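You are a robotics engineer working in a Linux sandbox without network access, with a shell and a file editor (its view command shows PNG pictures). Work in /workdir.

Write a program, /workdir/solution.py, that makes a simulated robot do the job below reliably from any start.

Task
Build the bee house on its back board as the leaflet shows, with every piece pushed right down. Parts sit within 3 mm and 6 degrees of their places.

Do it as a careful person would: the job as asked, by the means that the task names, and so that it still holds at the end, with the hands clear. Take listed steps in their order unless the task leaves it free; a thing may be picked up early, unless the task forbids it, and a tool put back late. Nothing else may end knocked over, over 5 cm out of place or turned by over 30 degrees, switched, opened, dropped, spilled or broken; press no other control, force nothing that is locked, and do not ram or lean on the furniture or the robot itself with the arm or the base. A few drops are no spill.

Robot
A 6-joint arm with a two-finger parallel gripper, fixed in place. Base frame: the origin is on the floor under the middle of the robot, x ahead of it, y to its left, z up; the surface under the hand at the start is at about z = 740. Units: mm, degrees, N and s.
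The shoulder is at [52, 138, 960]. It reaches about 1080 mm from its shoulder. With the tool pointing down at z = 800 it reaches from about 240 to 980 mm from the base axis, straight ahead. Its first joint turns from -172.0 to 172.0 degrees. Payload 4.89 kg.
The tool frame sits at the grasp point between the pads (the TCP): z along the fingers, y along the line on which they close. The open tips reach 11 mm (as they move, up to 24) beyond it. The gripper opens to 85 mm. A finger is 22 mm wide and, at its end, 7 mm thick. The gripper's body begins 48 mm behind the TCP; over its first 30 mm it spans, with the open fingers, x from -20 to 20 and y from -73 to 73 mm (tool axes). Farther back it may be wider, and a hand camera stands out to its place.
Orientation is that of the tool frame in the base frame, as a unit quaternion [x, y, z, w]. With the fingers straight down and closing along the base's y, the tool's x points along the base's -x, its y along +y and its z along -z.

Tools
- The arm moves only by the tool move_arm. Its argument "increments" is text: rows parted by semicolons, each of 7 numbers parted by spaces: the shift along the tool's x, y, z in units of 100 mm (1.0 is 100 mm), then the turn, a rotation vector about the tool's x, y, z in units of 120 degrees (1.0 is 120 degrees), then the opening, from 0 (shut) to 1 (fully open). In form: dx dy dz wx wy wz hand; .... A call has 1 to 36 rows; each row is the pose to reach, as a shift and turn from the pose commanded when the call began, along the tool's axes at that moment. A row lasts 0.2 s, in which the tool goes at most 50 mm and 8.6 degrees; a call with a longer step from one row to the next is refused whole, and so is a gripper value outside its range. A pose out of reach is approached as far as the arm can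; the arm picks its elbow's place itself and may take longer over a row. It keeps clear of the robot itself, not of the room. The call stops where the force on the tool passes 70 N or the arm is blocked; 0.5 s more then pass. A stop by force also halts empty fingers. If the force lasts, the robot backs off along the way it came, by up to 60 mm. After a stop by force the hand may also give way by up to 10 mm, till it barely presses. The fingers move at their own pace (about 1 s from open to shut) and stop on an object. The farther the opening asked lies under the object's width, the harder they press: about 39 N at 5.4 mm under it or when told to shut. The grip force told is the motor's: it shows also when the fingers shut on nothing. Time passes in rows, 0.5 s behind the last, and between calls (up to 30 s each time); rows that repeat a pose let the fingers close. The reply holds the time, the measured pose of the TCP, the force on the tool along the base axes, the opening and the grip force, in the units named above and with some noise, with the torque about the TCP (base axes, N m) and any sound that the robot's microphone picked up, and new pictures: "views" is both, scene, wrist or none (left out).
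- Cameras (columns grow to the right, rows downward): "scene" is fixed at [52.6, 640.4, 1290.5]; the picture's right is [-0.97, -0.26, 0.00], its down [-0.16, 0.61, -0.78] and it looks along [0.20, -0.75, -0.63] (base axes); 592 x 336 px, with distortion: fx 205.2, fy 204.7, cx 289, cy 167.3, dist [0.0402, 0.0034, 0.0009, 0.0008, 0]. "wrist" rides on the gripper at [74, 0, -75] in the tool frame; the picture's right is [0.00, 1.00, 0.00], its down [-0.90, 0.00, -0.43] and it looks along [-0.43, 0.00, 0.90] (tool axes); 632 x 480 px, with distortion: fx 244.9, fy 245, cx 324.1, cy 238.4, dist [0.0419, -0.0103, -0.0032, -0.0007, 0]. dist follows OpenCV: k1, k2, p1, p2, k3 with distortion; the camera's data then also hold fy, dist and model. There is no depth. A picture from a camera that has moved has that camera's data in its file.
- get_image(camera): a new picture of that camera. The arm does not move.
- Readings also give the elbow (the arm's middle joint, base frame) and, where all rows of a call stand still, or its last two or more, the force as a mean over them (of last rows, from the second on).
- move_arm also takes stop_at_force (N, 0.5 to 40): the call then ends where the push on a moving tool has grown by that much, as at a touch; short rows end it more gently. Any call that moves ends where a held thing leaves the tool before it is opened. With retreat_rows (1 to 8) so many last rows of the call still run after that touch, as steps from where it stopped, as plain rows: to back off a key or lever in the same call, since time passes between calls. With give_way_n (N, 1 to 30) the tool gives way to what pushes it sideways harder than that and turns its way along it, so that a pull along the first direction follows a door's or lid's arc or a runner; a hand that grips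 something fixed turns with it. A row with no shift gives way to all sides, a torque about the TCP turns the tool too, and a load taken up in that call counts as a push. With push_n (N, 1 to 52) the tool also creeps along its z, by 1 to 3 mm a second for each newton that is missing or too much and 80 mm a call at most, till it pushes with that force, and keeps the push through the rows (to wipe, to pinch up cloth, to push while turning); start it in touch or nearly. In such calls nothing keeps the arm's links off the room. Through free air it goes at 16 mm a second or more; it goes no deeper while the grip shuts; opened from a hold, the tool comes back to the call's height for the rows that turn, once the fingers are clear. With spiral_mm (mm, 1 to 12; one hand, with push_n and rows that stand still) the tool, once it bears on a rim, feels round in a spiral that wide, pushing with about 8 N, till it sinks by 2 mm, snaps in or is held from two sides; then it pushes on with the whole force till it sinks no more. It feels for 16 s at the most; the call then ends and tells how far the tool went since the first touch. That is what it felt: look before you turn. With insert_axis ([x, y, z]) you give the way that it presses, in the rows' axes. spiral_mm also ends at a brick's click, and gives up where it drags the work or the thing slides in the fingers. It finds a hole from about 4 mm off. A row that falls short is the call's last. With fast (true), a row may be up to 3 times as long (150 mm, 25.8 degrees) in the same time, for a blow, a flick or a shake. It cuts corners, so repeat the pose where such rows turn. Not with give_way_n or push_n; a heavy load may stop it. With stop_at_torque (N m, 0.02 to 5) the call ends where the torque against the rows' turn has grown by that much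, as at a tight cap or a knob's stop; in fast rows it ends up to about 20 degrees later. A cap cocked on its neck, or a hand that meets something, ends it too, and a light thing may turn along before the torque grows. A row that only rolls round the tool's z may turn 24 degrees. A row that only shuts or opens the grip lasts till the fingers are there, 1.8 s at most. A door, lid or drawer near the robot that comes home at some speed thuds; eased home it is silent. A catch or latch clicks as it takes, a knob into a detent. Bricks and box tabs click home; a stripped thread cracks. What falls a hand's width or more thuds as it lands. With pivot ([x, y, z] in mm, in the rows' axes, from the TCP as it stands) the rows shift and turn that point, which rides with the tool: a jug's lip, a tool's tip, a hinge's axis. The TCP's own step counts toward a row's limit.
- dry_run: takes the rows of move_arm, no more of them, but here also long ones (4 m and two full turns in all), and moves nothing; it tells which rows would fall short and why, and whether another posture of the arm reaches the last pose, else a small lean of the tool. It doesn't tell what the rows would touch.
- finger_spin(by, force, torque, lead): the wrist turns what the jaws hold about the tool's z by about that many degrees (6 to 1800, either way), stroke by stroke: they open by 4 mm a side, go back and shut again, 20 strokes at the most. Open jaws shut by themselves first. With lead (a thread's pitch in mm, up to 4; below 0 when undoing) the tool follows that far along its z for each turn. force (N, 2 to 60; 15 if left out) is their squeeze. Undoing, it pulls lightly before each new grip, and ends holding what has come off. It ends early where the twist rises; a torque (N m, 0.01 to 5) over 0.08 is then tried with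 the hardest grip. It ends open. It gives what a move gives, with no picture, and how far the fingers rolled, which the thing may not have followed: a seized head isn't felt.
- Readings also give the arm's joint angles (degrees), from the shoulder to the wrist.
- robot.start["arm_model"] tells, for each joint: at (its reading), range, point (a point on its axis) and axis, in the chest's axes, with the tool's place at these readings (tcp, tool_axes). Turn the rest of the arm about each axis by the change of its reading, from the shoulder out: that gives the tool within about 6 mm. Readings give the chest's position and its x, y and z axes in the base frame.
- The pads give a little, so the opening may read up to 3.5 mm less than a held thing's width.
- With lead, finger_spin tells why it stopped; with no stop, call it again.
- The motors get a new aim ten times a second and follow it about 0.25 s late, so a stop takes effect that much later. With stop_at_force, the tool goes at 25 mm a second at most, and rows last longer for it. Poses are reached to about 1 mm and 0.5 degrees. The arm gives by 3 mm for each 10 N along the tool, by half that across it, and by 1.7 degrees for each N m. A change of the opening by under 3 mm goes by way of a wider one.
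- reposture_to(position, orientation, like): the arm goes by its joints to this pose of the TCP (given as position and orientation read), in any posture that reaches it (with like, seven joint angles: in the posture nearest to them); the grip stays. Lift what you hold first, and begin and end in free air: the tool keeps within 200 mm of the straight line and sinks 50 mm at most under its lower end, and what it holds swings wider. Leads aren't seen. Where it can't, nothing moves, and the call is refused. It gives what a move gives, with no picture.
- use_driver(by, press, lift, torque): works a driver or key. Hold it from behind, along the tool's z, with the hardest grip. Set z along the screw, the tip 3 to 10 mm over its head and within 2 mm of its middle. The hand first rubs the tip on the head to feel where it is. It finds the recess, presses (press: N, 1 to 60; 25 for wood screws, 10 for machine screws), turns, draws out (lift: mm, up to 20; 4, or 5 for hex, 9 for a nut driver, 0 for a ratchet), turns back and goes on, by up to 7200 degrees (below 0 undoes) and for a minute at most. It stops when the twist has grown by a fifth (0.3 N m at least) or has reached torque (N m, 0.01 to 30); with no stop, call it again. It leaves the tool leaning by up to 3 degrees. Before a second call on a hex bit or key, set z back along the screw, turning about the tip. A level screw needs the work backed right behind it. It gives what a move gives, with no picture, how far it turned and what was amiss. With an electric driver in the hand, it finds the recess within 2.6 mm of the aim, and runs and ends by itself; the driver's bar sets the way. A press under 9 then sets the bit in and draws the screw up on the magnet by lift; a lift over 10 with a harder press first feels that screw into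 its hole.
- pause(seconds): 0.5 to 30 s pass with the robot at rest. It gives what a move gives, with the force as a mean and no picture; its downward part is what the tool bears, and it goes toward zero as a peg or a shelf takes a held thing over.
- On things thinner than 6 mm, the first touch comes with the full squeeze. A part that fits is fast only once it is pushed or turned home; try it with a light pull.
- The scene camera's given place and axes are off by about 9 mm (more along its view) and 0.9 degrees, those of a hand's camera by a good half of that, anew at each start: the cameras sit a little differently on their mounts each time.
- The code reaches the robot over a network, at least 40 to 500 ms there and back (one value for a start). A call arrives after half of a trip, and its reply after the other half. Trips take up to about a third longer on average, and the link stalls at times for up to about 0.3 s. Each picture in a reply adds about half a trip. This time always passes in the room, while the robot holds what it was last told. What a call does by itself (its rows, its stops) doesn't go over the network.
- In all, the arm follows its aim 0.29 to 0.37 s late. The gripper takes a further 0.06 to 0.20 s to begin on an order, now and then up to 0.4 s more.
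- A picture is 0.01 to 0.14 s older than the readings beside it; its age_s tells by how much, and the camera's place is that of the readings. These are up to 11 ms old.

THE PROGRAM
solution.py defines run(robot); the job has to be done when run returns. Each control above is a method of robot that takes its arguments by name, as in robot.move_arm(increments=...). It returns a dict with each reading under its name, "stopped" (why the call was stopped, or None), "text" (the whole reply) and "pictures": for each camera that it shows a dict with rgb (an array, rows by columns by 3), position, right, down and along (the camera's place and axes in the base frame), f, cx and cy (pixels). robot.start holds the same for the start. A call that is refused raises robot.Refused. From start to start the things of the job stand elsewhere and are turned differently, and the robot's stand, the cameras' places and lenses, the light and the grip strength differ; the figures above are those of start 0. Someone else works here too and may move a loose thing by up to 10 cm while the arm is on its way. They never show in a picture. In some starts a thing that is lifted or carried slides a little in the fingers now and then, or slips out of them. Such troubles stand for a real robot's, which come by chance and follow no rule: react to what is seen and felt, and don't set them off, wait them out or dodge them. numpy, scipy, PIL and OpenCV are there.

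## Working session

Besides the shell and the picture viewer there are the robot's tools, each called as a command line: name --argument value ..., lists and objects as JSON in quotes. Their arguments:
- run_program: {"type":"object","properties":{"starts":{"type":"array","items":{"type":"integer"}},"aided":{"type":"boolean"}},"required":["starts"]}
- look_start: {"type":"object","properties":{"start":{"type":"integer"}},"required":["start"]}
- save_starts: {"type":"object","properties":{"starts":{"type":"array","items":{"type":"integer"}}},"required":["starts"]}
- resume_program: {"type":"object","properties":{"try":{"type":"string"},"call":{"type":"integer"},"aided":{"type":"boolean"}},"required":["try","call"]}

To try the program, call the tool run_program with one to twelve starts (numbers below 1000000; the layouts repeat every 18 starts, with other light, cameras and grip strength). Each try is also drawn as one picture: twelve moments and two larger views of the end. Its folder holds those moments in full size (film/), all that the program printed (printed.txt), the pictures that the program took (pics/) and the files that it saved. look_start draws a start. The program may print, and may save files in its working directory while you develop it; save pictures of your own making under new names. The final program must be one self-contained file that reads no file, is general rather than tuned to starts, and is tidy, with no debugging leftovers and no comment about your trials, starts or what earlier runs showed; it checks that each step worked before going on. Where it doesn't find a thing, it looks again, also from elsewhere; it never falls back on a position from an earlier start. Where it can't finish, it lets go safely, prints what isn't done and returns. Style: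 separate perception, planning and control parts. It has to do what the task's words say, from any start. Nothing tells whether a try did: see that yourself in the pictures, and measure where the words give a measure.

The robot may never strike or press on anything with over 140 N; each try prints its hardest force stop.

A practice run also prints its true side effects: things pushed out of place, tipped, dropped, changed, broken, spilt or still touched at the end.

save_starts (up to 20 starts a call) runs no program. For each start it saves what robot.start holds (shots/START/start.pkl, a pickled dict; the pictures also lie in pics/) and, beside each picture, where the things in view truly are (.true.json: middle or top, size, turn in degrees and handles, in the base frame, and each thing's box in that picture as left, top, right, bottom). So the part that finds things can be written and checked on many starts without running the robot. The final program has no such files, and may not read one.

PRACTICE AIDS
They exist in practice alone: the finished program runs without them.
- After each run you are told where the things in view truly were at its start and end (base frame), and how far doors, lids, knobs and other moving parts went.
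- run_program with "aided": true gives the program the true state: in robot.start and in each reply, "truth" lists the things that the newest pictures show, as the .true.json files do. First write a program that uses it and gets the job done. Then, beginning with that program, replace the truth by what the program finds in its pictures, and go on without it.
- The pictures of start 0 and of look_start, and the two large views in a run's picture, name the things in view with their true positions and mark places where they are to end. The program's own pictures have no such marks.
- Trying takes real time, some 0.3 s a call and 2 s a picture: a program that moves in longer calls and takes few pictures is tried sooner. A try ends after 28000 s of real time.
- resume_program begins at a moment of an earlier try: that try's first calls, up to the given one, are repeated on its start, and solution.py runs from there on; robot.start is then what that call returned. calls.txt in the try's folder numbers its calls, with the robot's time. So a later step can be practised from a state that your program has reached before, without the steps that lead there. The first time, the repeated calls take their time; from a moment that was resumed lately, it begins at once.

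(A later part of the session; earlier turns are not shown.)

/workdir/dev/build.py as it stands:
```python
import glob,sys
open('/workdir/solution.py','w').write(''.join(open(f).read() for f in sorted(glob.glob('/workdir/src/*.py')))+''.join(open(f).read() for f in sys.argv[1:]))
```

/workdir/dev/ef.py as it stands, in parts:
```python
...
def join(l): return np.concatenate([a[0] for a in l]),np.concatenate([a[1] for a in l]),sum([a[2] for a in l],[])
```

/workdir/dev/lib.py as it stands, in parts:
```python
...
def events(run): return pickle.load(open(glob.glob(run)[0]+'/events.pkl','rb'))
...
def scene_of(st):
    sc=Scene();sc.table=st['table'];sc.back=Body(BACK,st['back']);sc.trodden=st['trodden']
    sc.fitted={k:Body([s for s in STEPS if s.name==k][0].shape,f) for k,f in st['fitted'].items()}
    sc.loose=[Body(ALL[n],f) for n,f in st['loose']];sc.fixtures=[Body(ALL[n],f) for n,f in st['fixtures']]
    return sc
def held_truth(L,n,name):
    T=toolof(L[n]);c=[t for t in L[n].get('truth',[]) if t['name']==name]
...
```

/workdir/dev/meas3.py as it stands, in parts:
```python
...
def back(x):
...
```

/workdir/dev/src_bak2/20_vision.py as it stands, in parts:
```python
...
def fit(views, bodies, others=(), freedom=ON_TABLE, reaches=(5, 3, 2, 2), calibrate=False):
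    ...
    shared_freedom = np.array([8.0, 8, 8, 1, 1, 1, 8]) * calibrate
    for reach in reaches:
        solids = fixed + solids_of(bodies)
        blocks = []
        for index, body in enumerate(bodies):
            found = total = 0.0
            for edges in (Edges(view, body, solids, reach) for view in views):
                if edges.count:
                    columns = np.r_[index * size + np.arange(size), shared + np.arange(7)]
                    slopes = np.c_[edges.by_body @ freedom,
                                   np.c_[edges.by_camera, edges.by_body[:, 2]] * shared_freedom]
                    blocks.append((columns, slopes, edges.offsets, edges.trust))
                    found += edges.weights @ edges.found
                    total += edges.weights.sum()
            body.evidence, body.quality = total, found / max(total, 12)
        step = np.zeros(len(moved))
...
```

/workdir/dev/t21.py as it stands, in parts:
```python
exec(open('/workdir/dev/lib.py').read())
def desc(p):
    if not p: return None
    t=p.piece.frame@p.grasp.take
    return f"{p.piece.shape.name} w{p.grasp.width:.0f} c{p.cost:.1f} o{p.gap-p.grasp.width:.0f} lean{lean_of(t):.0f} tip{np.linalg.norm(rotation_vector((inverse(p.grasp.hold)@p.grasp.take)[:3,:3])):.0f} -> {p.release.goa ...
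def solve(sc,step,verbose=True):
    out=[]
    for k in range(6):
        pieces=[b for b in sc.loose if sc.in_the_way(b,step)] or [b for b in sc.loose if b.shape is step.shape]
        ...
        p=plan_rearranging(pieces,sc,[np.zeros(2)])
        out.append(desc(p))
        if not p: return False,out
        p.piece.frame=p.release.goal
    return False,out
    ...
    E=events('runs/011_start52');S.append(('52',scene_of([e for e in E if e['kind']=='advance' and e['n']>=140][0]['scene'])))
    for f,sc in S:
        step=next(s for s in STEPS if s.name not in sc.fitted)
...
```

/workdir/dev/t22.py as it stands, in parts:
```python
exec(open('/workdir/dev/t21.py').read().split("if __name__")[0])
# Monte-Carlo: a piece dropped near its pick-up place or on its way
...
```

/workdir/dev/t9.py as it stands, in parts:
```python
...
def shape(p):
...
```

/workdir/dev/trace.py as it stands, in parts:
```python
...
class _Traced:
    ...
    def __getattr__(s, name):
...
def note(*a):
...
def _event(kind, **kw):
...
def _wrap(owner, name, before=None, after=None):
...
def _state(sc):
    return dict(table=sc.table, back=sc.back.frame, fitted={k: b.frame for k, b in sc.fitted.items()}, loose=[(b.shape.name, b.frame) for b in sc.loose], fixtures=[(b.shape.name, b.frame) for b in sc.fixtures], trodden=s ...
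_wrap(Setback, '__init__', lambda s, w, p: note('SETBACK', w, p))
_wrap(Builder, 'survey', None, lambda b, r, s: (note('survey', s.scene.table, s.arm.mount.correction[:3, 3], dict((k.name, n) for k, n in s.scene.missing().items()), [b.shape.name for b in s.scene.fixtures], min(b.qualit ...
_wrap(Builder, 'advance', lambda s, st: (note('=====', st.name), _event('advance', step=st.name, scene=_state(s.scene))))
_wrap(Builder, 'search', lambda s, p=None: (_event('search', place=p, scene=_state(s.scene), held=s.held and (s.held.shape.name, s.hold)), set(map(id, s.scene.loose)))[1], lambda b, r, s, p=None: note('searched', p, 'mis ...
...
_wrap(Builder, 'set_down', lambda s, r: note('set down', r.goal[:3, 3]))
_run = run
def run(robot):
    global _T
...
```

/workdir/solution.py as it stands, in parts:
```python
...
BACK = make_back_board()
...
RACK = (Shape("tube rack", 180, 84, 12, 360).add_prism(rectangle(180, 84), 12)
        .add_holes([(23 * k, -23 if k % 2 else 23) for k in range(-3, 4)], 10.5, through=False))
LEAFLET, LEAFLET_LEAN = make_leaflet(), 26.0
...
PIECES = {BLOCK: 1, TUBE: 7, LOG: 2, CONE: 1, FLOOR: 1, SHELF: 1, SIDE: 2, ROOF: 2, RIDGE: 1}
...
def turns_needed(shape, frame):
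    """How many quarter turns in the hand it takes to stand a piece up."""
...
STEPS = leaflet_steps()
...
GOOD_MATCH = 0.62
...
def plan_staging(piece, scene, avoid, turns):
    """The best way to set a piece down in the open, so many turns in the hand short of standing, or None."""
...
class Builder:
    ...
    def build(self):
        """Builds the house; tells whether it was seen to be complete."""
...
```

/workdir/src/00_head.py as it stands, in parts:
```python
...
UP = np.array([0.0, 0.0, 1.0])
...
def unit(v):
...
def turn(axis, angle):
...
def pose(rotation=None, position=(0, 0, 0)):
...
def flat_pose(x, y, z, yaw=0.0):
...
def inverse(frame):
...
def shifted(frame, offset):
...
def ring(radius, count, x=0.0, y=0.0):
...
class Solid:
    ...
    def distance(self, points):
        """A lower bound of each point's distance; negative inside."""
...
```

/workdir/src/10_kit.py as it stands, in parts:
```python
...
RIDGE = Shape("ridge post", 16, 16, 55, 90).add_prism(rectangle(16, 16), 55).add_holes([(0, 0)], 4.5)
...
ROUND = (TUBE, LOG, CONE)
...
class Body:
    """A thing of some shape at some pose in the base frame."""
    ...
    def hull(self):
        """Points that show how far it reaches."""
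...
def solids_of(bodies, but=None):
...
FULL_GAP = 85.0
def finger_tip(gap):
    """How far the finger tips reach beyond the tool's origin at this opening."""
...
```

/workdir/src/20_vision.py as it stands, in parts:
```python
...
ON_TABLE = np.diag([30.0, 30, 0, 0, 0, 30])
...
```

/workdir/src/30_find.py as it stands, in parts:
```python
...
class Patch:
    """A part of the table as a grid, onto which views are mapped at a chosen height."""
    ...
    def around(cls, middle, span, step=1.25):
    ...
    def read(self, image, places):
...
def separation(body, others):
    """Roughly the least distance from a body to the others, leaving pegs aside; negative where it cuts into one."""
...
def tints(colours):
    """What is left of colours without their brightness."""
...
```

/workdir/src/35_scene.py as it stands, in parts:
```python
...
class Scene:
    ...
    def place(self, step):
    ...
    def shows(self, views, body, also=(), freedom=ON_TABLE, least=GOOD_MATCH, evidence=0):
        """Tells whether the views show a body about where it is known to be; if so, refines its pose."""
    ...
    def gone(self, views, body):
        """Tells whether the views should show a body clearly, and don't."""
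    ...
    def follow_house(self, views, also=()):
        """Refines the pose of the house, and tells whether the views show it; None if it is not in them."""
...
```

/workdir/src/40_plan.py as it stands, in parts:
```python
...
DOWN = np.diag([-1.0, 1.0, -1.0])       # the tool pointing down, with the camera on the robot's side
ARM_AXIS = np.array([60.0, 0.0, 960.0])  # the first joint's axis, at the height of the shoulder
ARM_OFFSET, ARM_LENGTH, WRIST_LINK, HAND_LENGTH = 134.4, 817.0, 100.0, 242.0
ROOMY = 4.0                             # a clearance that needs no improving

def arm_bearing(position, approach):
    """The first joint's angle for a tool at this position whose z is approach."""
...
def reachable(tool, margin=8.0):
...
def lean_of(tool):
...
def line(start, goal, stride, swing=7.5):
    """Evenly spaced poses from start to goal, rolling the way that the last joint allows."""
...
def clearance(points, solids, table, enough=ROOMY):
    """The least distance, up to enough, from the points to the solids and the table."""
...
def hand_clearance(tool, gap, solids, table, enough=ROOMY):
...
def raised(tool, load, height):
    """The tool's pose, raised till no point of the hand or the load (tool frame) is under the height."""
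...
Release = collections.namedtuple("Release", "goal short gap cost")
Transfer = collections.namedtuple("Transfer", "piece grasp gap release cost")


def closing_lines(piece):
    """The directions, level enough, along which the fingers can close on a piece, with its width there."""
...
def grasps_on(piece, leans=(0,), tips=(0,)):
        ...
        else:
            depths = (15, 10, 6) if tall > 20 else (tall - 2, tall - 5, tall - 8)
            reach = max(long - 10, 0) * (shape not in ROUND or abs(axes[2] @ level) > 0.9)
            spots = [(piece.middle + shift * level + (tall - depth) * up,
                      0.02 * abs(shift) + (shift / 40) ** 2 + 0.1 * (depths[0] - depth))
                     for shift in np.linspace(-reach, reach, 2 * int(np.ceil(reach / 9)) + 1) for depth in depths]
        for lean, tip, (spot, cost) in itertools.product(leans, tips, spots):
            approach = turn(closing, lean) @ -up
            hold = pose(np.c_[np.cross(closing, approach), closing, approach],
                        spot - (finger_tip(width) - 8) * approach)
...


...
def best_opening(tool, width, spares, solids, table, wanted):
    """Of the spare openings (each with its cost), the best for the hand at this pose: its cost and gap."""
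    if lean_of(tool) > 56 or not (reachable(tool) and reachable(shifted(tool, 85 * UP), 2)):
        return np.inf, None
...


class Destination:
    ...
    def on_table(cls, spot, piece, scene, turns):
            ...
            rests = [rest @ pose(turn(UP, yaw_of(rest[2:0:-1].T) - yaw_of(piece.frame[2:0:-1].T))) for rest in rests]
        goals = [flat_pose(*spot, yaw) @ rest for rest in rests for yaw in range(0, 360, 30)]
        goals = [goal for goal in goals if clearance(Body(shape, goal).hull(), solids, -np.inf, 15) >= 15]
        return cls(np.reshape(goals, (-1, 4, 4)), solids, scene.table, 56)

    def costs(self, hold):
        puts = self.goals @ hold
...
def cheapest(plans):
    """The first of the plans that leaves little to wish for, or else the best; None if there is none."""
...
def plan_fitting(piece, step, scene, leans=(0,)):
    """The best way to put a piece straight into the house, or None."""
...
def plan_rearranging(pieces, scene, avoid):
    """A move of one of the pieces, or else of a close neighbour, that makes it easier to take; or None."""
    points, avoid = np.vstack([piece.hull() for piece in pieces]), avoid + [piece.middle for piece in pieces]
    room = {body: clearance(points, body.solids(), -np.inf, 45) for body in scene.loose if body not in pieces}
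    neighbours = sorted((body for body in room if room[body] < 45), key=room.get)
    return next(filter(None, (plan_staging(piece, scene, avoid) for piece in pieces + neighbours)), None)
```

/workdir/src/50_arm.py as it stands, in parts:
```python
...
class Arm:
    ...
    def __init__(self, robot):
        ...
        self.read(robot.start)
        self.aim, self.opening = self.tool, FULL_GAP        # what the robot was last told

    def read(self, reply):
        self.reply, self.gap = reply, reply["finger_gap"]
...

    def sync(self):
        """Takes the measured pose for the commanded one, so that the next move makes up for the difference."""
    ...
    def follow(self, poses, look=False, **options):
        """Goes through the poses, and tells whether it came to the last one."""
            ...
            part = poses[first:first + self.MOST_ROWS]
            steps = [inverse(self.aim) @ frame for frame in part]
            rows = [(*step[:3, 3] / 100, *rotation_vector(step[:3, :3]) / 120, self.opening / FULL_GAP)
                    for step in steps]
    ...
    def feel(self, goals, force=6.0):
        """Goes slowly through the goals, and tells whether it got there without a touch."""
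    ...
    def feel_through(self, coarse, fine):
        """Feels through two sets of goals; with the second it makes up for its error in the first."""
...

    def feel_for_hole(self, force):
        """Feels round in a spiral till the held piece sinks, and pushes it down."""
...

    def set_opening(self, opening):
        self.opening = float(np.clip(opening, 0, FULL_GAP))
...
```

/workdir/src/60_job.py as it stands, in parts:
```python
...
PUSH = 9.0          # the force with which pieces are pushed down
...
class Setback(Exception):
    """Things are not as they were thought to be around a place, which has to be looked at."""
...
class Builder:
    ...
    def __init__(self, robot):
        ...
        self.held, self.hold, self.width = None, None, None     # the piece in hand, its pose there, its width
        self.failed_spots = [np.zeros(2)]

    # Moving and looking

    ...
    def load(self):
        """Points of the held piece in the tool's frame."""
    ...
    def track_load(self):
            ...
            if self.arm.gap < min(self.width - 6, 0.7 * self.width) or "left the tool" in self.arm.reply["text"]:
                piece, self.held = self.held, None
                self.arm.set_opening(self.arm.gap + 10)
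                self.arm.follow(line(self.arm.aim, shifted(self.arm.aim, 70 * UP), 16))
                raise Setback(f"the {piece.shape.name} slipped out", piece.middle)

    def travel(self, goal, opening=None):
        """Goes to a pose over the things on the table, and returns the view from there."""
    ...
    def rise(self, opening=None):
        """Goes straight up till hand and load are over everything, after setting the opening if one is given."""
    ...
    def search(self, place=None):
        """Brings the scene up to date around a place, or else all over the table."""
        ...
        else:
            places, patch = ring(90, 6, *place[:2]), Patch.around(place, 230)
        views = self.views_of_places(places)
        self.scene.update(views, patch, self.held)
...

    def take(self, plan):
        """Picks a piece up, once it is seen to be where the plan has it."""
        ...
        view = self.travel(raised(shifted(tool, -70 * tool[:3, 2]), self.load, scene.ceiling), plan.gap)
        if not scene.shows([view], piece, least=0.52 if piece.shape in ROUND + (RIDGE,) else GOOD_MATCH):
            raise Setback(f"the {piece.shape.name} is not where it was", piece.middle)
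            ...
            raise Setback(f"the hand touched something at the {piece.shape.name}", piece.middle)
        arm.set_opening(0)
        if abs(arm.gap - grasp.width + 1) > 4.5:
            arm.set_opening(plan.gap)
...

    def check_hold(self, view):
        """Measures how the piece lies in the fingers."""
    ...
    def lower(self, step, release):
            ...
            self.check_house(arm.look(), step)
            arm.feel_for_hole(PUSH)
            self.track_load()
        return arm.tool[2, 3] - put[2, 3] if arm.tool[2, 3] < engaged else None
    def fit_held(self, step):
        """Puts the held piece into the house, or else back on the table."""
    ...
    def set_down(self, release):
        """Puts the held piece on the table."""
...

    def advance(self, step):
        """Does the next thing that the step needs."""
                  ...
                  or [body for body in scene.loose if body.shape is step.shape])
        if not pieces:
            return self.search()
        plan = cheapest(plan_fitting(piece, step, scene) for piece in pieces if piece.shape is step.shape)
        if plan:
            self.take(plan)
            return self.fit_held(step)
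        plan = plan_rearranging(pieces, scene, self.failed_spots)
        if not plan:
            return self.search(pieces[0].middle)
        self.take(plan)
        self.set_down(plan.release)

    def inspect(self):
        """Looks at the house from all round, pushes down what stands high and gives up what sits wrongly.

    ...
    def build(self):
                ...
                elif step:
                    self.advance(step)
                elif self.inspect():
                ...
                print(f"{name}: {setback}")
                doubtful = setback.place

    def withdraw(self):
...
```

```bash
cd /workdir && python3 - <<'EOF'
p='src/40_plan.py';s=open(p).read()
old=s[s.index("            depths = (15, 10, 6) if tall"):s.index("        for lean, tip, (spot, cost) in")]
new='''            depths = (15, 10, 6) if tall > 20 else (tall - 2, tall - 5, tall - 8)
            reach = max(long - 10, 0) * (shape not in ROUND or abs(axes[2] @ level) > 0.9)
            shifts = [(shift, 0.02 * abs(shift) + (shift / 40) ** 2)
                      for shift in np.linspace(-reach, reach, 2 * int(np.ceil(reach / 9)) + 1)]
            shifts += [(side * (reach + 5), shifts[0][1] + 3) for side in (-1, 1)]
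            spots = [(piece.middle + shift * level + (tall - depth) * up, cost + 0.1 * (depths[0] - depth))
                     for shift, cost in shifts for depth in depths]
'''
s=s.replace(old,new)
old=s[s.index("        goals = [flat_pose(*spot, yaw)"):s.index("        goals = [goal for goal in goals if clearance")]
new='''        goals = [flat_pose(*spot, yaw) @ rest for rest in rests for yaw in range(0, 360, 30)]
        if turns:               # the next turn is easiest across the arm
            outward = unit(spot - ARM_AXIS)
            goals = [goal for goal in goals if abs(goal[:2, 2 if turns == 1 else 0] @ outward[:2]) < 0.5]
'''
s=s.replace(old,new)
s=s.replace('''Transfer = collections.namedtuple("Transfer", "piece grasp gap release cost")
''','''Transfer = collections.namedtuple("Transfer", "piece grasp gap release cost")
# A drag: the tool's pose in the piece's frame, with the shut fingers on its top, and the shift to be made.
Drag = collections.namedtuple("Drag", "piece touch shift cost")
''')
s+='''

def plan_drag(piece, scene):
    """The best way to pull a piece that cannot be grasped towards the open, or None."""
    others = [body for body in scene.bodies if body is not piece]
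    solids, points = solids_of(others), piece.hull()
    column = piece.middle + np.arange(80, -1, -1.0)[:, None] * UP
    top = column[np.argmax(np.min([solid.distance(column) for solid in piece.solids()], axis=0) <= 0)]
    outward = turn(UP, arm_bearing(top, -UP))
    tools = [pose(turn(outward[:, 1], -lean) @ turn(UP, yaw) @ DOWN, top) @ pose(None, -finger_tip(0) * UP)
             for lean in (0, 15, 30, 45) for yaw in (0, 45, -45, 90, -90)]
    cramped, drags = min(separation(piece, others), 1) - 1.5, []
    for way, length in itertools.product(np.c_[ring(1, 24), np.zeros(24)], (70, 40)):
        shifts = [share * length * way for share in (0, 0.2, 0.5, 1)]
        if all(separation(Body(piece.shape, shifted(piece.frame, shift)), others) > cramped for shift in shifts):
            room = np.min([solid.distance(points + shifts[-1]) for solid in solids], axis=0).clip(0, 30).mean()
            toppling = max(1.5 - np.ptp(points @ way) / np.ptp(points[:, 2]), 0)
            drags.append((15 * toppling - room + 2 * way @ outward[:, 0], shifts))
    for cost, shifts in sorted(drags, key=lambda drag: drag[0]):
        for tool in tools:
            if all(reachable(shifted(tool, shift)) and hand_clearance(shifted(tool, shift), 0, solids, scene.table) > 1
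                   for shift in shifts + [60 * UP]):
                return Drag(piece, inverse(piece.frame) @ tool, shifts[-1], cost)
    return None
'''
open(p,'w').write(s)

p='dev/t21.py';s=open(p).read()
s=s.replace("        if not p: return False,out\n","""        if not p:
            t=time.time();p=plan_drag(pieces[0],sc);out[-1]=p and f'DRAG {p.shift} {p.cost:.1f} lean {lean_of(p.piece.frame@p.touch):.0f} {time.time()-t:.0f}s'
            if not p: return False,out
            p.piece.frame=shifted(p.piece.frame,p.shift);continue
""").replace('range(6)','range(7)')
s=s.replace("    for f,sc in S:","    S=S[-1:]+[(f,scene_of(pickle.load(open(f,'rb'))[1])) for f in sorted(glob.glob('dev/fail_*.pkl'))]\n    for f,sc in S:")
open(p,'w').write(s)
EOF
python3 dev/t21.py
```

```text
52 shelf [(array([617., 473., 768.]), array([0., 0., 1.]))]
    (True, ['side board w16 c0.3 o24 lean0 tip0 -> [500. 450. 740.] turns 0 putlean 0', 'side board w16 c0.3 o24 lean0 tip0 -> [500. -25. 740.] turns 0 putlean 0', 'ridge post w16 c0.0 o24 lean0 tip0 -> [625. 375. 740.] turns 0 putlean 0', 'DRAG [-67.61  18.12   0.  ] -31.4 lean 0 0s', 'FIT shelf board w16 c3.7 o24 lean0 tip0 -> [624. 187. 758.] turns 0 putlean 0']) 72
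dev/fail_1_156.pkl ridge post [(array([534., 208., 768.]), array([0., 0., 1.]))]
    (True, ['FIT ridge post w16 c9.8 o16 lean0 tip0 -> [763. 250. 759.] turns 0 putlean 0']) 1
dev/fail_1_170.pkl pine cone [(array([375.,  67., 759.]), array([ 0.61,  0.77, -0.21]))]
    (False, ['pine cone w35 c0.6 o24 lean12 tip0 -> [487.  53. 764.] turns 1 putlean 12', 'pine cone w35 c0.6 o24 lean12 tip0 -> [512.  22. 764.] turns 1 putlean 12', 'pine cone w35 c0.6 o24 lean12 tip0 -> [587.  47. 764.] turns 1 putlean 12', 'pine cone w35 c0.6 o24 lean12 tip0 -> [512.  22. 764.] turns 1 putlean 12', 'pine cone w35 c0.6 o24 lean12 tip0 -> [587.  47. 764.] turns 1 putlean 12', 'pine cone w35 c0.6 o24 lean12 tip0 -> [512.  22. 764.] turns 1 putlean 12', 'pine cone w35 c0.6 o24 lean12 tip0 -> [587.  47. 764.] turns 1 putlean 12']) 1
dev/fail_1_193.pkl pine cone [(array([800., -83., 758.]), array([-0.94,  0.28, -0.21]))]
    (False, ['pine cone w35 c0.9 o24 lean12 tip0 -> [ 737. -128.  764.] turns 1 putlean 12', 'pine cone w35 c0.6 o24 lean12 tip0 -> [ 662. -153.  764.] turns 1 putlean 12', 'pine cone w35 c0.6 o24 lean12 tip0 -> [637. -78. 764.] turns 1 putlean 12', 'pine cone w35 c0.6 o24 lean12 tip0 -> [ 612. -153.  764.] turns 1 putlean 12', 'pine cone w35 c0.6 o24 lean12 tip0 -> [637. -78. 764.] turns 1 putlean 12', 'pine cone w35 c0.6 o24 lean12 tip0 -> [ 612. -153.  764.] turns 1 putlean 12', 'pine cone w35 c0.6 o24 lean12 tip0 -> [637. -78. 764.] turns 1 putlean 12']) 1
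dev/fail_1_92.pkl pine cone [(array([708., 158., 758.]), array([-0.35, -0.91, -0.21]))]
    (False, ['pine cone w35 c0.4 o24 lean12 tip0 -> [662.  78. 763.] turns 1 putlean 12', 'pine cone w35 c0.6 o24 lean12 tip0 -> [587.  53. 763.] turns 1 putlean 12', 'pine cone w35 c0.6 o24 lean12 tip0 -> [562. 128. 763.] turns 1 putlean 12', 'pine cone w35 c0.6 o24 lean12 tip0 -> [587.  53. 763.] turns 1 putlean 12', 'pine cone w35 c0.6 o24 lean12 tip0 -> [562. 128. 763.] turns 1 putlean 12', 'pine cone w35 c0.6 o24 lean12 tip0 -> [587.  53. 763.] turns 1 putlean 12', 'pine cone w35 c0.6 o24 lean12 tip0 -> [562. 128. 763.] turns 1 putlean 12']) 1
dev/fail_2_69.pkl left log [(array([371., 184., 765.]), array([-0.,  0., -1.]))]
    (True, ['drilled log w43 c2.8 o24 lean40 tip0 -> [462.  78. 762.] turns 1 putlean 50', 'drilled log w43 c2.6 o24 lean40 tip0 -> [500.  25. 740.] turns 0 putlean 50', 'FIT drilled log w43 c0.1 o24 lean0 tip0 -> [598. 307. 758.] turns 0 putlean 0']) 1
dev/fail_2_70.pkl pine cone [(array([710., 177., 758.]), array([ 0.05, -0.97,  0.24]))]
    (True, ['pine cone w35 c0.9 o16 lean14 tip0 -> [787. 128. 764.] turns 1 putlean 12', 'pine cone w35 c0.6 o24 lean12 tip0 -> [587.  54. 751.] turns 1 putlean 14', 'pine cone w35 c3.3 o24 lean31 tip0 -> [550.   0. 741.] turns 0 putlean 45', 'FIT pine cone w35 c0.0 o24 lean0 tip0 -> [670. 234. 751.] turns 0 putlean 0']) 1
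```

```bash
cd /workdir && python3 - <<'EOF'
p='src/40_plan.py';s=open(p).read()
s=s.replace("if lean_of(tool) > 56 or","if lean_of(tool) > MOST_LEAN or").replace("solids, scene.table, 56)","solids, scene.table, MOST_LEAN)")
s=s.replace("ROOMY = 4.0 ","MOST_LEAN = 60.0\nROOMY = 4.0 ")
s=s.replace('''    room = {body: clearance(points, body.solids(), -np.inf, 45) for body in scene.loose if body not in pieces}
    neighbours = sorted((body for body in room if room[body] < 45), key=room.get)
''','''    room = {body: clearance(points, body.solids(), -np.inf, 30) for body in scene.loose if body not in pieces}
    neighbours = sorted((body for body in room if room[body] < 30), key=room.get)
''')
open(p,'w').write(s)

p='src/50_arm.py';s=open(p).read()
s=s.replace('''        self.aim, self.opening = self.tool, FULL_GAP        # what the robot was last told
''','''        self.aim, self.opening = self.tool, FULL_GAP        # what the robot was last told
        self.path = [self.tool]                             # the poses of the last call
''')
s=s.replace('''            steps = [inverse(self.aim) @ frame for frame in part]
''','''            self.path, steps = [self.aim] + part, [inverse(self.aim) @ frame for frame in part]
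''')
s=s.replace('''    def sync(self):''','''    def just_before(self):
        """Where the tool was a second ago."""
        now = np.argmin([np.linalg.norm((frame - self.tool)[:3, 3]) for frame in self.path])
        return self.path[max(now - 4, 0)]

    def sync(self):''')
old=s[s.index("    def feel_for_hole"):s.index("    def set_opening")]
new='''    def push_down(self, poses, force, **options):
        """Goes through the poses while pushing downward."""
        self.follow(poses, push_n=force, insert_axis=(self.aim[:3, :3].T @ -UP).round(4).tolist(), **options)

'''
s=s.replace(old,new)
open(p,'w').write(s)

p='src/60_job.py';s=open(p).read()
s=s.replace("            arm.feel_for_hole(PUSH)\n","            arm.push_down([arm.aim] * 3, PUSH, spiral_mm=4)\n")
s=s.replace('''                piece, self.held = self.held, None
                self.arm.set_opening(self.arm.gap + 10)
                self.arm.follow(line(self.arm.aim, shifted(self.arm.aim, 70 * UP), 16))
                raise Setback(f"the {piece.shape.name} slipped out", piece.middle)
''','''                piece, self.held = Body(self.held.shape, self.arm.just_before() @ self.hold), None
                self.arm.set_opening(self.arm.gap + 10)
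                self.arm.follow(line(self.arm.aim, shifted(self.arm.aim, 70 * UP), 16))
                raise Setback(f"the {piece.shape.name} slipped out", piece.middle)
''')
s=s.replace('''            places, patch = ring(90, 6, *place[:2]), Patch.around(place, 230)
''','''            self.searches += 1
            spokes = ring(90 + 30 * (self.searches % 2), 18, *place[:2])
            places, patch = spokes[self.searches % 3::3], Patch.around(place, 230)
''')
s=s.replace('''        self.failed_spots = [np.zeros(2)]
''','''        self.failed_spots = [np.zeros(2)]
        self.searches, self.last_trouble = 0, None
''')
old=s[s.index("    def take(self, plan):"):s.index("        arm.set_opening(0)\n        if abs(arm.gap - grasp.width")]
new='''    def approach(self, piece, aim, opening):
        """Goes over a pose in a piece's frame, and makes sure that the piece and its neighbours are still there."""
        scene, tool = self.scene, piece.frame @ aim
        view = self.travel(raised(shifted(tool, -70 * tool[:3, 2]), self.load, scene.ceiling), opening)
        freedom = ON_TABLE if is_resting(piece, scene.table) else np.diag([30.0, 30, 0.5, 0.5, 0.5, 30])
        if not scene.shows([view], piece, freedom=freedom, least=0.52 if piece.shape in ROUND + (RIDGE,) else GOOD_MATCH):
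            raise Setback(f"the {piece.shape.name} is not where it was", piece.middle)
        for other in scene.loose:
            if other is not piece and np.linalg.norm(other.middle - piece.middle) < 200 and scene.gone([view], other):
                raise Setback(f"the {other.shape.name} is not where it was", other.middle)
        if np.linalg.norm(scene.back.middle - piece.middle) < 220 and scene.follow_house([view]) is False:
            raise Setback("the house is not where it was", scene.back.middle)
        return piece.frame @ aim

    def take(self, plan):
        """Picks a piece up."""
        arm, scene, piece, grasp = self.arm, self.scene, plan.piece, plan.grasp
        tool = self.approach(piece, grasp.take, plan.gap)
        closing = (piece.frame @ grasp.hold)[:3, 1]
        near, nearer = (shifted(tool, away * unit(UP - closing[2] * closing)) for away in (30, 16))
        above = raised(near, self.load, scene.ceiling - 12)
        if lean_of(tool) > 5:
            arm.follow(line(arm.aim, above, 15))
        if not arm.feel_through([above, near, nearer], [tool]):
            raise Setback(f"the hand touched something at the {piece.shape.name}", piece.middle)
'''
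new=new.replace('''        freedom = ON_TABLE if is_resting(piece, scene.table) else np.diag([30.0, 30, 0.5, 0.5, 0.5, 30])
        if not scene.shows([view], piece, freedom=freedom, least''','''        if not scene.shows([view], piece, least''')
s=s.replace(old,new)
s=s.replace('''    def check_hold(self, view):''','''    def drag(self, plan):
        """Pulls a piece over the table, with the shut fingers on its top."""
        arm = self.arm
        tool = self.approach(plan.piece, plan.touch, FULL_GAP)
        arm.set_opening(0)
        if not arm.feel([raised(tool, self.load, self.scene.ceiling - 12), shifted(tool, -10 * UP)], 3):
            arm.push_down([arm.aim] * 3 + line(arm.aim, shifted(arm.aim, plan.shift), 4), PUSH)
        self.rise()
        self.search(plan.piece.middle + plan.shift / 2)

    def check_hold(self, view):''')
old=s[s.index("        if not pieces:\n            return self.search()"):s.index("    def inspect(self):")]
new='''        if not pieces:
            return self.search((None, scene.back.middle, self.last_trouble)[attempt % 3])
        plan = cheapest(plan_fitting(piece, step, scene) for piece in pieces if piece.shape is step.shape)
        if plan:
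            self.take(plan)
            return self.fit_held(step)
        plan = plan_rearranging(pieces, scene, self.failed_spots)
        if plan:
            self.take(plan)
            return self.set_down(plan.release)
        plan = cheapest(plan_drag(piece, scene) for piece in pieces)
        return self.drag(plan) if plan else self.search(pieces[0].middle)

'''
s=s.replace(old,new)
s=s.replace("def advance(self, step):","def advance(self, step, attempt):").replace("self.advance(step)","self.advance(step, efforts[name])")
s=s.replace("                doubtful = setback.place\n","                doubtful = self.last_trouble = setback.place\n")
open(p,'w').write(s)
EOF
python3 dev/t21.py | cut -c1-420
```

```text
52 shelf [(array([617., 473., 768.]), array([0., 0., 1.]))]
    (True, ['side board w16 c0.3 o24 lean0 tip0 -> [500. 450. 740.] turns 0 putlean 0', 'side board w16 c0.3 o24 lean0 tip0 -> [500. -25. 740.] turns 0 putlean 0', 'DRAG [-67.61  18.12   0.  ] -31.4 lean 0 0s', 'FIT shelf board w16 c3.7 o24 lean0 tip0 -> [624. 187. 758.] turns 0 putlean 0']) 62
dev/fail_1_156.pkl ridge post [(array([534., 208., 768.]), array([0., 0., 1.]))]
    (True, ['FIT ridge post w16 c9.8 o16 lean0 tip0 -> [763. 250. 759.] turns 0 putlean 0']) 1
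dev/fail_1_170.pkl pine cone [(array([375.,  67., 759.]), array([ 0.61,  0.77, -0.21]))]
    (True, ['pine cone w35 c0.6 o24 lean12 tip0 -> [487.  53. 764.] turns 1 putlean 12', 'pine cone w35 c3.2 o24 lean57 tip0 -> [500.   0. 741.] turns 0 putlean 45', 'FIT pine cone w35 c0.0 o24 lean0 tip0 -> [712. 246. 751.] turns 0 putlean 0']) 0
dev/fail_1_193.pkl pine cone [(array([800., -83., 758.]), array([-0.94,  0.28, -0.21]))]
    (True, ['pine cone w35 c3.0 o24 lean57 tip0 -> [ 725. -150.  740.] turns 0 putlean 45', 'FIT pine cone w35 c0.0 o24 lean0 tip0 -> [787. 267. 750.] turns 0 putlean 0']) 0
dev/fail_1_92.pkl pine cone [(array([708., 158., 758.]), array([-0.35, -0.91, -0.21]))]
    (True, ['pine cone w35 c4.2 o16 lean57 tip0 -> [650. 100. 740.] turns 0 putlean 45', 'FIT pine cone w35 c0.0 o24 lean0 tip0 -> [850. 289. 750.] turns 0 putlean 0']) 0
dev/fail_2_69.pkl left log [(array([371., 184., 765.]), array([-0.,  0., -1.]))]
    (True, ['drilled log w43 c2.8 o24 lean40 tip0 -> [462.  78. 762.] turns 1 putlean 50', 'drilled log w43 c2.6 o24 lean40 tip0 -> [500.  25. 740.] turns 0 putlean 50', 'FIT drilled log w43 c0.1 o24 lean0 tip0 -> [598. 307. 758.] turns 0 putlean 0']) 2
dev/fail_2_70.pkl pine cone [(array([710., 177., 758.]), array([ 0.05, -0.97,  0.24]))]
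    (True, ['pine cone w35 c0.9 o16 lean14 tip0 -> [787. 128. 764.] turns 1 putlean 12', 'pine cone w35 c5.1 o24 lean57 tip0 -> [575.  75. 741.] turns 0 putlean 45', 'FIT pine cone w35 c0.0 o24 lean0 tip0 -> [670. 234. 751.] turns 0 putlean 0']) 1
```

```bash
cd /workdir && python3 - <<'EOF'
p='dev/trace.py';s=open(p).read()
s=s.replace("_wrap(Builder, 'advance', lambda s, st:","_wrap(Builder, 'advance', lambda s, st, *a:")
s=s.replace("trodden=sc.trodden)","trodden=sc.trodden, tints={k.name: v for k, v in sc.tints.items()})")
s=s.replace("_run = run\n","_wrap(Builder, 'drag', lambda s, p: note('DRAG', p.piece.shape.name, p.piece.middle, p.shift))\n_run = run\n")
open(p,'w').write(s)
p='dev/lib.py';s=open(p).read()
s=s.replace("    return sc\ndef held_truth","    sc.tints={ALL[n]:v for n,v in st.get('tints',{}).items()}\n    return sc\ndef held_truth")
open(p,'w').write(s)
EOF
cat > dev/drop.py <<'EOF'


# dev only: lets go of carried pieces at random moments
_DROP = dict(left=5, armed=False, rng=None)
_CHANCE = {'pine cone': 0.7, 'nesting block': 0.3, 'bamboo tube': 0.13, 'drilled log': 0.35, 'ridge post': 0.45}
def _arm_drop(b, r, s, p):
    if _DROP['rng'] is None:
        _DROP['rng'] = np.random.default_rng(int(abs(s.scene.back.middle).sum() * 1000))
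    upright = turns_needed(p.piece.shape, p.piece.frame) == 0
    _DROP['armed'] = _DROP['left'] > 0 and upright and _DROP['rng'].random() < _CHANCE.get(p.piece.shape.name, 0.28)
_wrap(Builder, 'take', None, _arm_drop)
def _move_arm(s, **kw):
    rows = kw['increments'].split(';')
    drop = _DROP['armed'] and len(rows) > 8 and len(kw) == 2 and float(rows[0].split()[-1]) == 0
    if drop:
        _DROP['armed'] = False; _DROP['left'] -= 1
        k = int(_DROP['rng'].integers(3, len(rows) - 1))
        rows = (rows + rows[-1:] * 8)[:k + 8]
        for i in (k, k + 1, k + 2):
            rows[i] = ' '.join(rows[i].split()[:6] + [f'{min((s.gap + 16) / 85, 1):.4f}'])
        kw['increments'] = ';'.join(rows)
        note('INJECTED DROP at row', k)
    rep = s.__getattr__('move_arm')(**kw)
    s.gap = rep['finger_gap']
    if drop: rep = dict(rep, stopped='left the tool', text=rep['text'] + ' left the tool')
    return rep
_Traced.move_arm = _move_arm
EOF
cat > dev/mkresume.py <<'EOF'
# usage: mkresume.py RUN CALL [extra files]: builds solution.py that goes on from the scene state logged at that call
import sys,subprocess
run,n=sys.argv[1],int(sys.argv[2])
open('/workdir/dev/_resume.py','w').write(f'''
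def _resume(b, r, s, robot):
    E = _pk.load(open('/workdir/runs/{run}/events.pkl', 'rb'))
    sv = [e for e in E if e['kind'] == 'survey'][-1]
    s.arm.mount.correction = sv['mount']
    e = [e for e in E if 'scene' in e and e['n'] >= {n}][0]; st = e['scene']
    ALL = {{x.name: x for x in list(PIECES) + [BACK, RACK, LEAFLET]}}
    sc = s.scene; sc.table = st['table']; sc.back = Body(BACK, st['back']); sc.trodden = st['trodden']
    sc.fitted = {{k: Body([x for x in STEPS if x.name == k][0].shape, f) for k, f in st['fitted'].items()}}
    sc.loose = [Body(ALL[k], f) for k, f in st['loose']]; sc.fixtures = [Body(ALL[k], f) for k, f in st['fixtures']]
    sc.tints = {{ALL[k]: v for k, v in st.get('tints', {{}}).items()}}
    s.arm.opening = s.arm.gap
    _event('survey', mount=sv['mount'], scene=_state(sc))
    note('resumed at', e['n'], e['kind'])
    if e['kind'] == 'search' and e['place'] is not None: s.search(e['place'])
_wrap(Builder, '__init__', None, _resume)
''')
subprocess.run(['python3','/workdir/dev/build.py','/workdir/dev/trace.py','/workdir/dev/_resume.py']+sys.argv[3:])
EOF
python3 - <<'EOF'
import pickle
E=pickle.load(open('/workdir/runs/011_start52/events.pkl','rb'))
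print([(e['kind'],e['n']) for e in E if e['n']>=125 and 'scene' in e][:14])
EOF
grep -n -A30 '^139 ' runs/011_start52/trace.txt | cut -c1-200 | head -60; sed -n 136,142p runs/011_start52/calls.txt | cut -c1-150
```

```text
[('advance', 135), ('search', 142), ('advance', 148), ('advance', 155), ('advance', 162), ('advance', 169), ('search', 169), ('advance', 175), ('search', 175), ('advance', 181), ('search', 181), ('advance', 187), ('search', 187), ('advance', 193)]
228:139 t=489.3 n=1 {} p=[618.2, 489.1, 805.6] F=[0.6, 0.1, 0.4] gap=16.1 g=28.6  
229-   # took moved [-0.15 -0.02  0.  ] q 0.85 miss [0.15 0.   0.39]
230-140 t=493.5 n=24 {} p=[619.8, 374.8, 898.9] F=[-0.5, -1.2, 0.5] gap=0.2 g=22.4 stopped in row 16: the held thing left the tool; the command 
231-141 t=495.2 n=1 {} p=[619.4, 377.1, 898.4] F=[0.1, 1.2, -0.2] gap=10.3 g=0.0  
232-142 t=497.3 n=5 {} p=[619.1, 377.3, 968.8] F=[0.7, 0.1, 0.9] gap=10.3 g=0.0  
233-   # SETBACK the shelf board slipped out [619.8  375.07 861.  ]
234-143 t=499.8 n=6 {} p=[728.0, 378.1, 949.0] F=[-0.3, -0.6, 0.7] gap=84.6 g=0.0  
235-144 t=502.3 n=6 {} p=[681.0, 455.6, 948.2] F=[0.2, 0.1, -0.1] gap=84.6 g=0.0  
236-145 t=504.8 n=6 {} p=[591.3, 454.4, 947.8] F=[-0.1, 0.5, -1.2] gap=84.6 g=0.1  
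237-146 t=507.2 n=6 {} p=[546.6, 377.3, 949.1] F=[0.3, 0.0, -0.7] gap=84.6 g=0.1  
238-147 t=509.7 n=6 {} p=[593.3, 299.3, 948.2] F=[0.1, -0.5, 0.3] gap=84.6 g=0.1  
239-148 t=512.2 n=6 {} p=[683.8, 300.4, 948.2] F=[0.2, 0.4, 0.0] gap=84.6 g=0.0  
240-   # searched [619.8  375.07 861.  ] missing {} new [('shelf board', array([617.32, 473.47, 767.7 ]), 0, (0.98))] house [651.54 189.71 749.2 ]
241-   # ===== shelf
242-   # plan side board [482.04 519.73 767.7 ] hold [ 0.    0.   56.01] lean 0.00 gap 40 to [500.  450.  740.2] [ 0.  26.   0.3] 0.34
243-149 t=545.7 n=11 {} p=[479.9, 520.1, 865.7] F=[-0.1, 0.0, -0.3] gap=40.5 g=0.1  
244-150 t=549.6 n=13 {'stop_at_force': 6.0} p=[480.0, 519.9, 812.8] F=[0.8, -0.5, 0.4] gap=40.5 g=0.1  
245-151 t=551.5 n=4 {'stop_at_force': 6.0} p=[481.9, 519.9, 795.8] F=[0.3, -0.8, -0.2] gap=40.5 g=0.0  
246-152 t=553.4 n=1 {} p=[481.8, 519.8, 795.7] F=[0.4, 0.4, 0.3] gap=16.0 g=29.2  
247-   # took moved [ 0.16 -0.24  0.  ] q 0.93 miss [-0.49  0.   -0.51]
248-   # set down [500.  450.  740.2]
249-153 t=558.8 n=21 {} p=[500.4, 449.7, 887.4] F=[-0.8, -0.1, -0.6] gap=16.0 g=28.4  
250-   # hold [ 0.56 -0.69  0.03] [-0.31 -0.2   0.2 ]
251-154 t=564.6 n=26 {'stop_at_force': 4} p=[499.8, 450.6, 795.7] F=[-0.2, 0.3, -0.1] gap=16.0 g=28.4 stopped in row 24: the force on the tool changed by as much  
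252-155 t=567.6 n=8 {} p=[499.7, 450.8, 857.4] F=[0.3, 0.0, -0.5] gap=26.6 g=0.1  
253-   # ===== shelf
254-   # plan side board [500.44 450.03 767.7 ] hold [ 0.    0.   56.01] lean 0.00 gap 40 to [500.  -25.  740.2] [ 0. 26.  0.] 0.30
255-156 t=599.2 n=2 {} p=[500.3, 450.4, 866.1] F=[-0.6, 0.5, -0.1] gap=40.2 g=0.1  
256-157 t=603.2 n=13 {'stop_at_force': 6.0} p=[500.3, 450.9, 812.1] F=[0.7, 0.3, 0.1] gap=40.2 g=0.1  
257-158 t=605.0 n=4 {'stop_at_force': 6.0} p=[501.1, 450.4, 796.3] F=[0.5, 0.9, 0.5] gap=40.2 g=0.2  
258-159 t=607.0 n=1 {} p=[501.0, 450.5, 796.3] F=[0.1, -1.1, -0.3] gap=16.2 g=29.1  
136 481.6 s move_arm
137 485.6 s move_arm
138 487.4 s move_arm
139 489.3 s move_arm
140 493.5 s move_arm
141 495.2 s move_arm
142 497.3 s move_arm
```

```bash
cd /workdir && cat > dev/_nonb.py <<'EOF'


_pr = plan_rearranging
def plan_rearranging(pieces, scene, avoid):
    return next(filter(None, (plan_staging(piece, scene, avoid + [piece.middle]) for piece in pieces)), None)
EOF
python3 dev/mkresume.py 011_start52 142 dev/_nonb.py dev/drop.py && python3 -c "exec(open('solution.py').read())"
```

```text
(no output)
```

resume_program --try "011_start52" --call 142 --aided true

```text
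start 52: the program ran to its end; ended at 927 s after 122 calls; force stops 0; side effects: none; picture: runs/012_start52/film.png
truly, at the start (base frame, mm): bee house back board middle [649.0, 192.0, 760.0], turned -84.0 degrees; floor board middle [663.0, 315.0, 767.0], turned 7.0 degrees; side board middle [506.0, 344.0, 767.0], turned 10.0 degrees; roof board middle [621.0, 441.0, 767.0], turned -3.0 degrees; shelf board middle [617.0, 489.0, 767.0], turned 4.0 degrees; side board middle [481.0, 520.0, 767.0], turned -21.0 degrees; roof board middle [738.0, 558.0, 767.0], turned -27.0 degrees; ridge post middle [734.0, 430.0, 767.0], turned -77.0 degrees; nesting block middle [537.0, 2.0, 754.0], turned -95.0 degrees; bamboo tube middle [573.0, -95.0, 764.0], turned 117.0 degrees; bamboo tube middle [747.0, 60.0, 764.0], turned -33.0 degrees; bamboo tube middle [456.0, 13.0, 764.0], turned 33.0 degrees; bamboo tube middle [659.0, -209.0, 764.0], turned -127.0 degrees; bamboo tube middle [717.0, -136.0, 764.0], turned 139.0 degrees; bamboo tube middle [514.0, -244.0, 764.0], turned -78.0 degrees; bamboo tube middle [491.0, 93.0, 764.0], turned 15.0 degrees
truly, at the end (base frame, mm): bee house back board middle [649.0, 192.0, 760.0], turned -85.0 degrees; floor board middle [543.0, 182.0, 786.0], turned -85.0 degrees; side board middle [506.0, 344.0, 767.0], turned 10.0 degrees; roof board middle [621.0, 441.0, 767.0], turned -3.0 degrees; shelf board middle [622.0, 189.0, 786.0], turned -84.0 degrees; side board middle [481.0, 520.0, 767.0], turned -21.0 degrees; roof board middle [738.0, 558.0, 767.0], turned -27.0 degrees; ridge post middle [734.0, 430.0, 767.0], turned -77.0 degrees; nesting block middle [583.0, 186.0, 772.0], turned -85.0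 degrees; bamboo tube middle [574.0, -95.0, 764.0], turned 115.0 degrees; bamboo tube middle [593.0, 215.0, 789.0], turned 5.0 degrees; bamboo tube middle [549.0, 26.0, 764.0], turned -25.0 degrees; bamboo tube middle [569.0, 199.0, 789.0], turned -55.0 degrees; bamboo tube middle [594.0, 177.0, 794.0], turned 18.0 degrees; bamboo tube middle [571.0, 171.0, 789.0], turned -6.0 degrees; bamboo tube middle [566.0, 227.0, 789.0], turned 25.0 degrees
floor: the floor board slipped out
floor: the bamboo tube 4 is not in its place
bamboo tube 4: the bamboo tube slipped out
bamboo tube 4: something is in the way in the house
bamboo tube 4: something is in the way in the house
bamboo tube 4: something is in the way in the house
bamboo tube 4: something is in the way in the house
bamboo tube 4: something is in the way in the house
Not done: bamboo tube 4, left side, right side, ridge post, left roof, right roof.
calls 122
```

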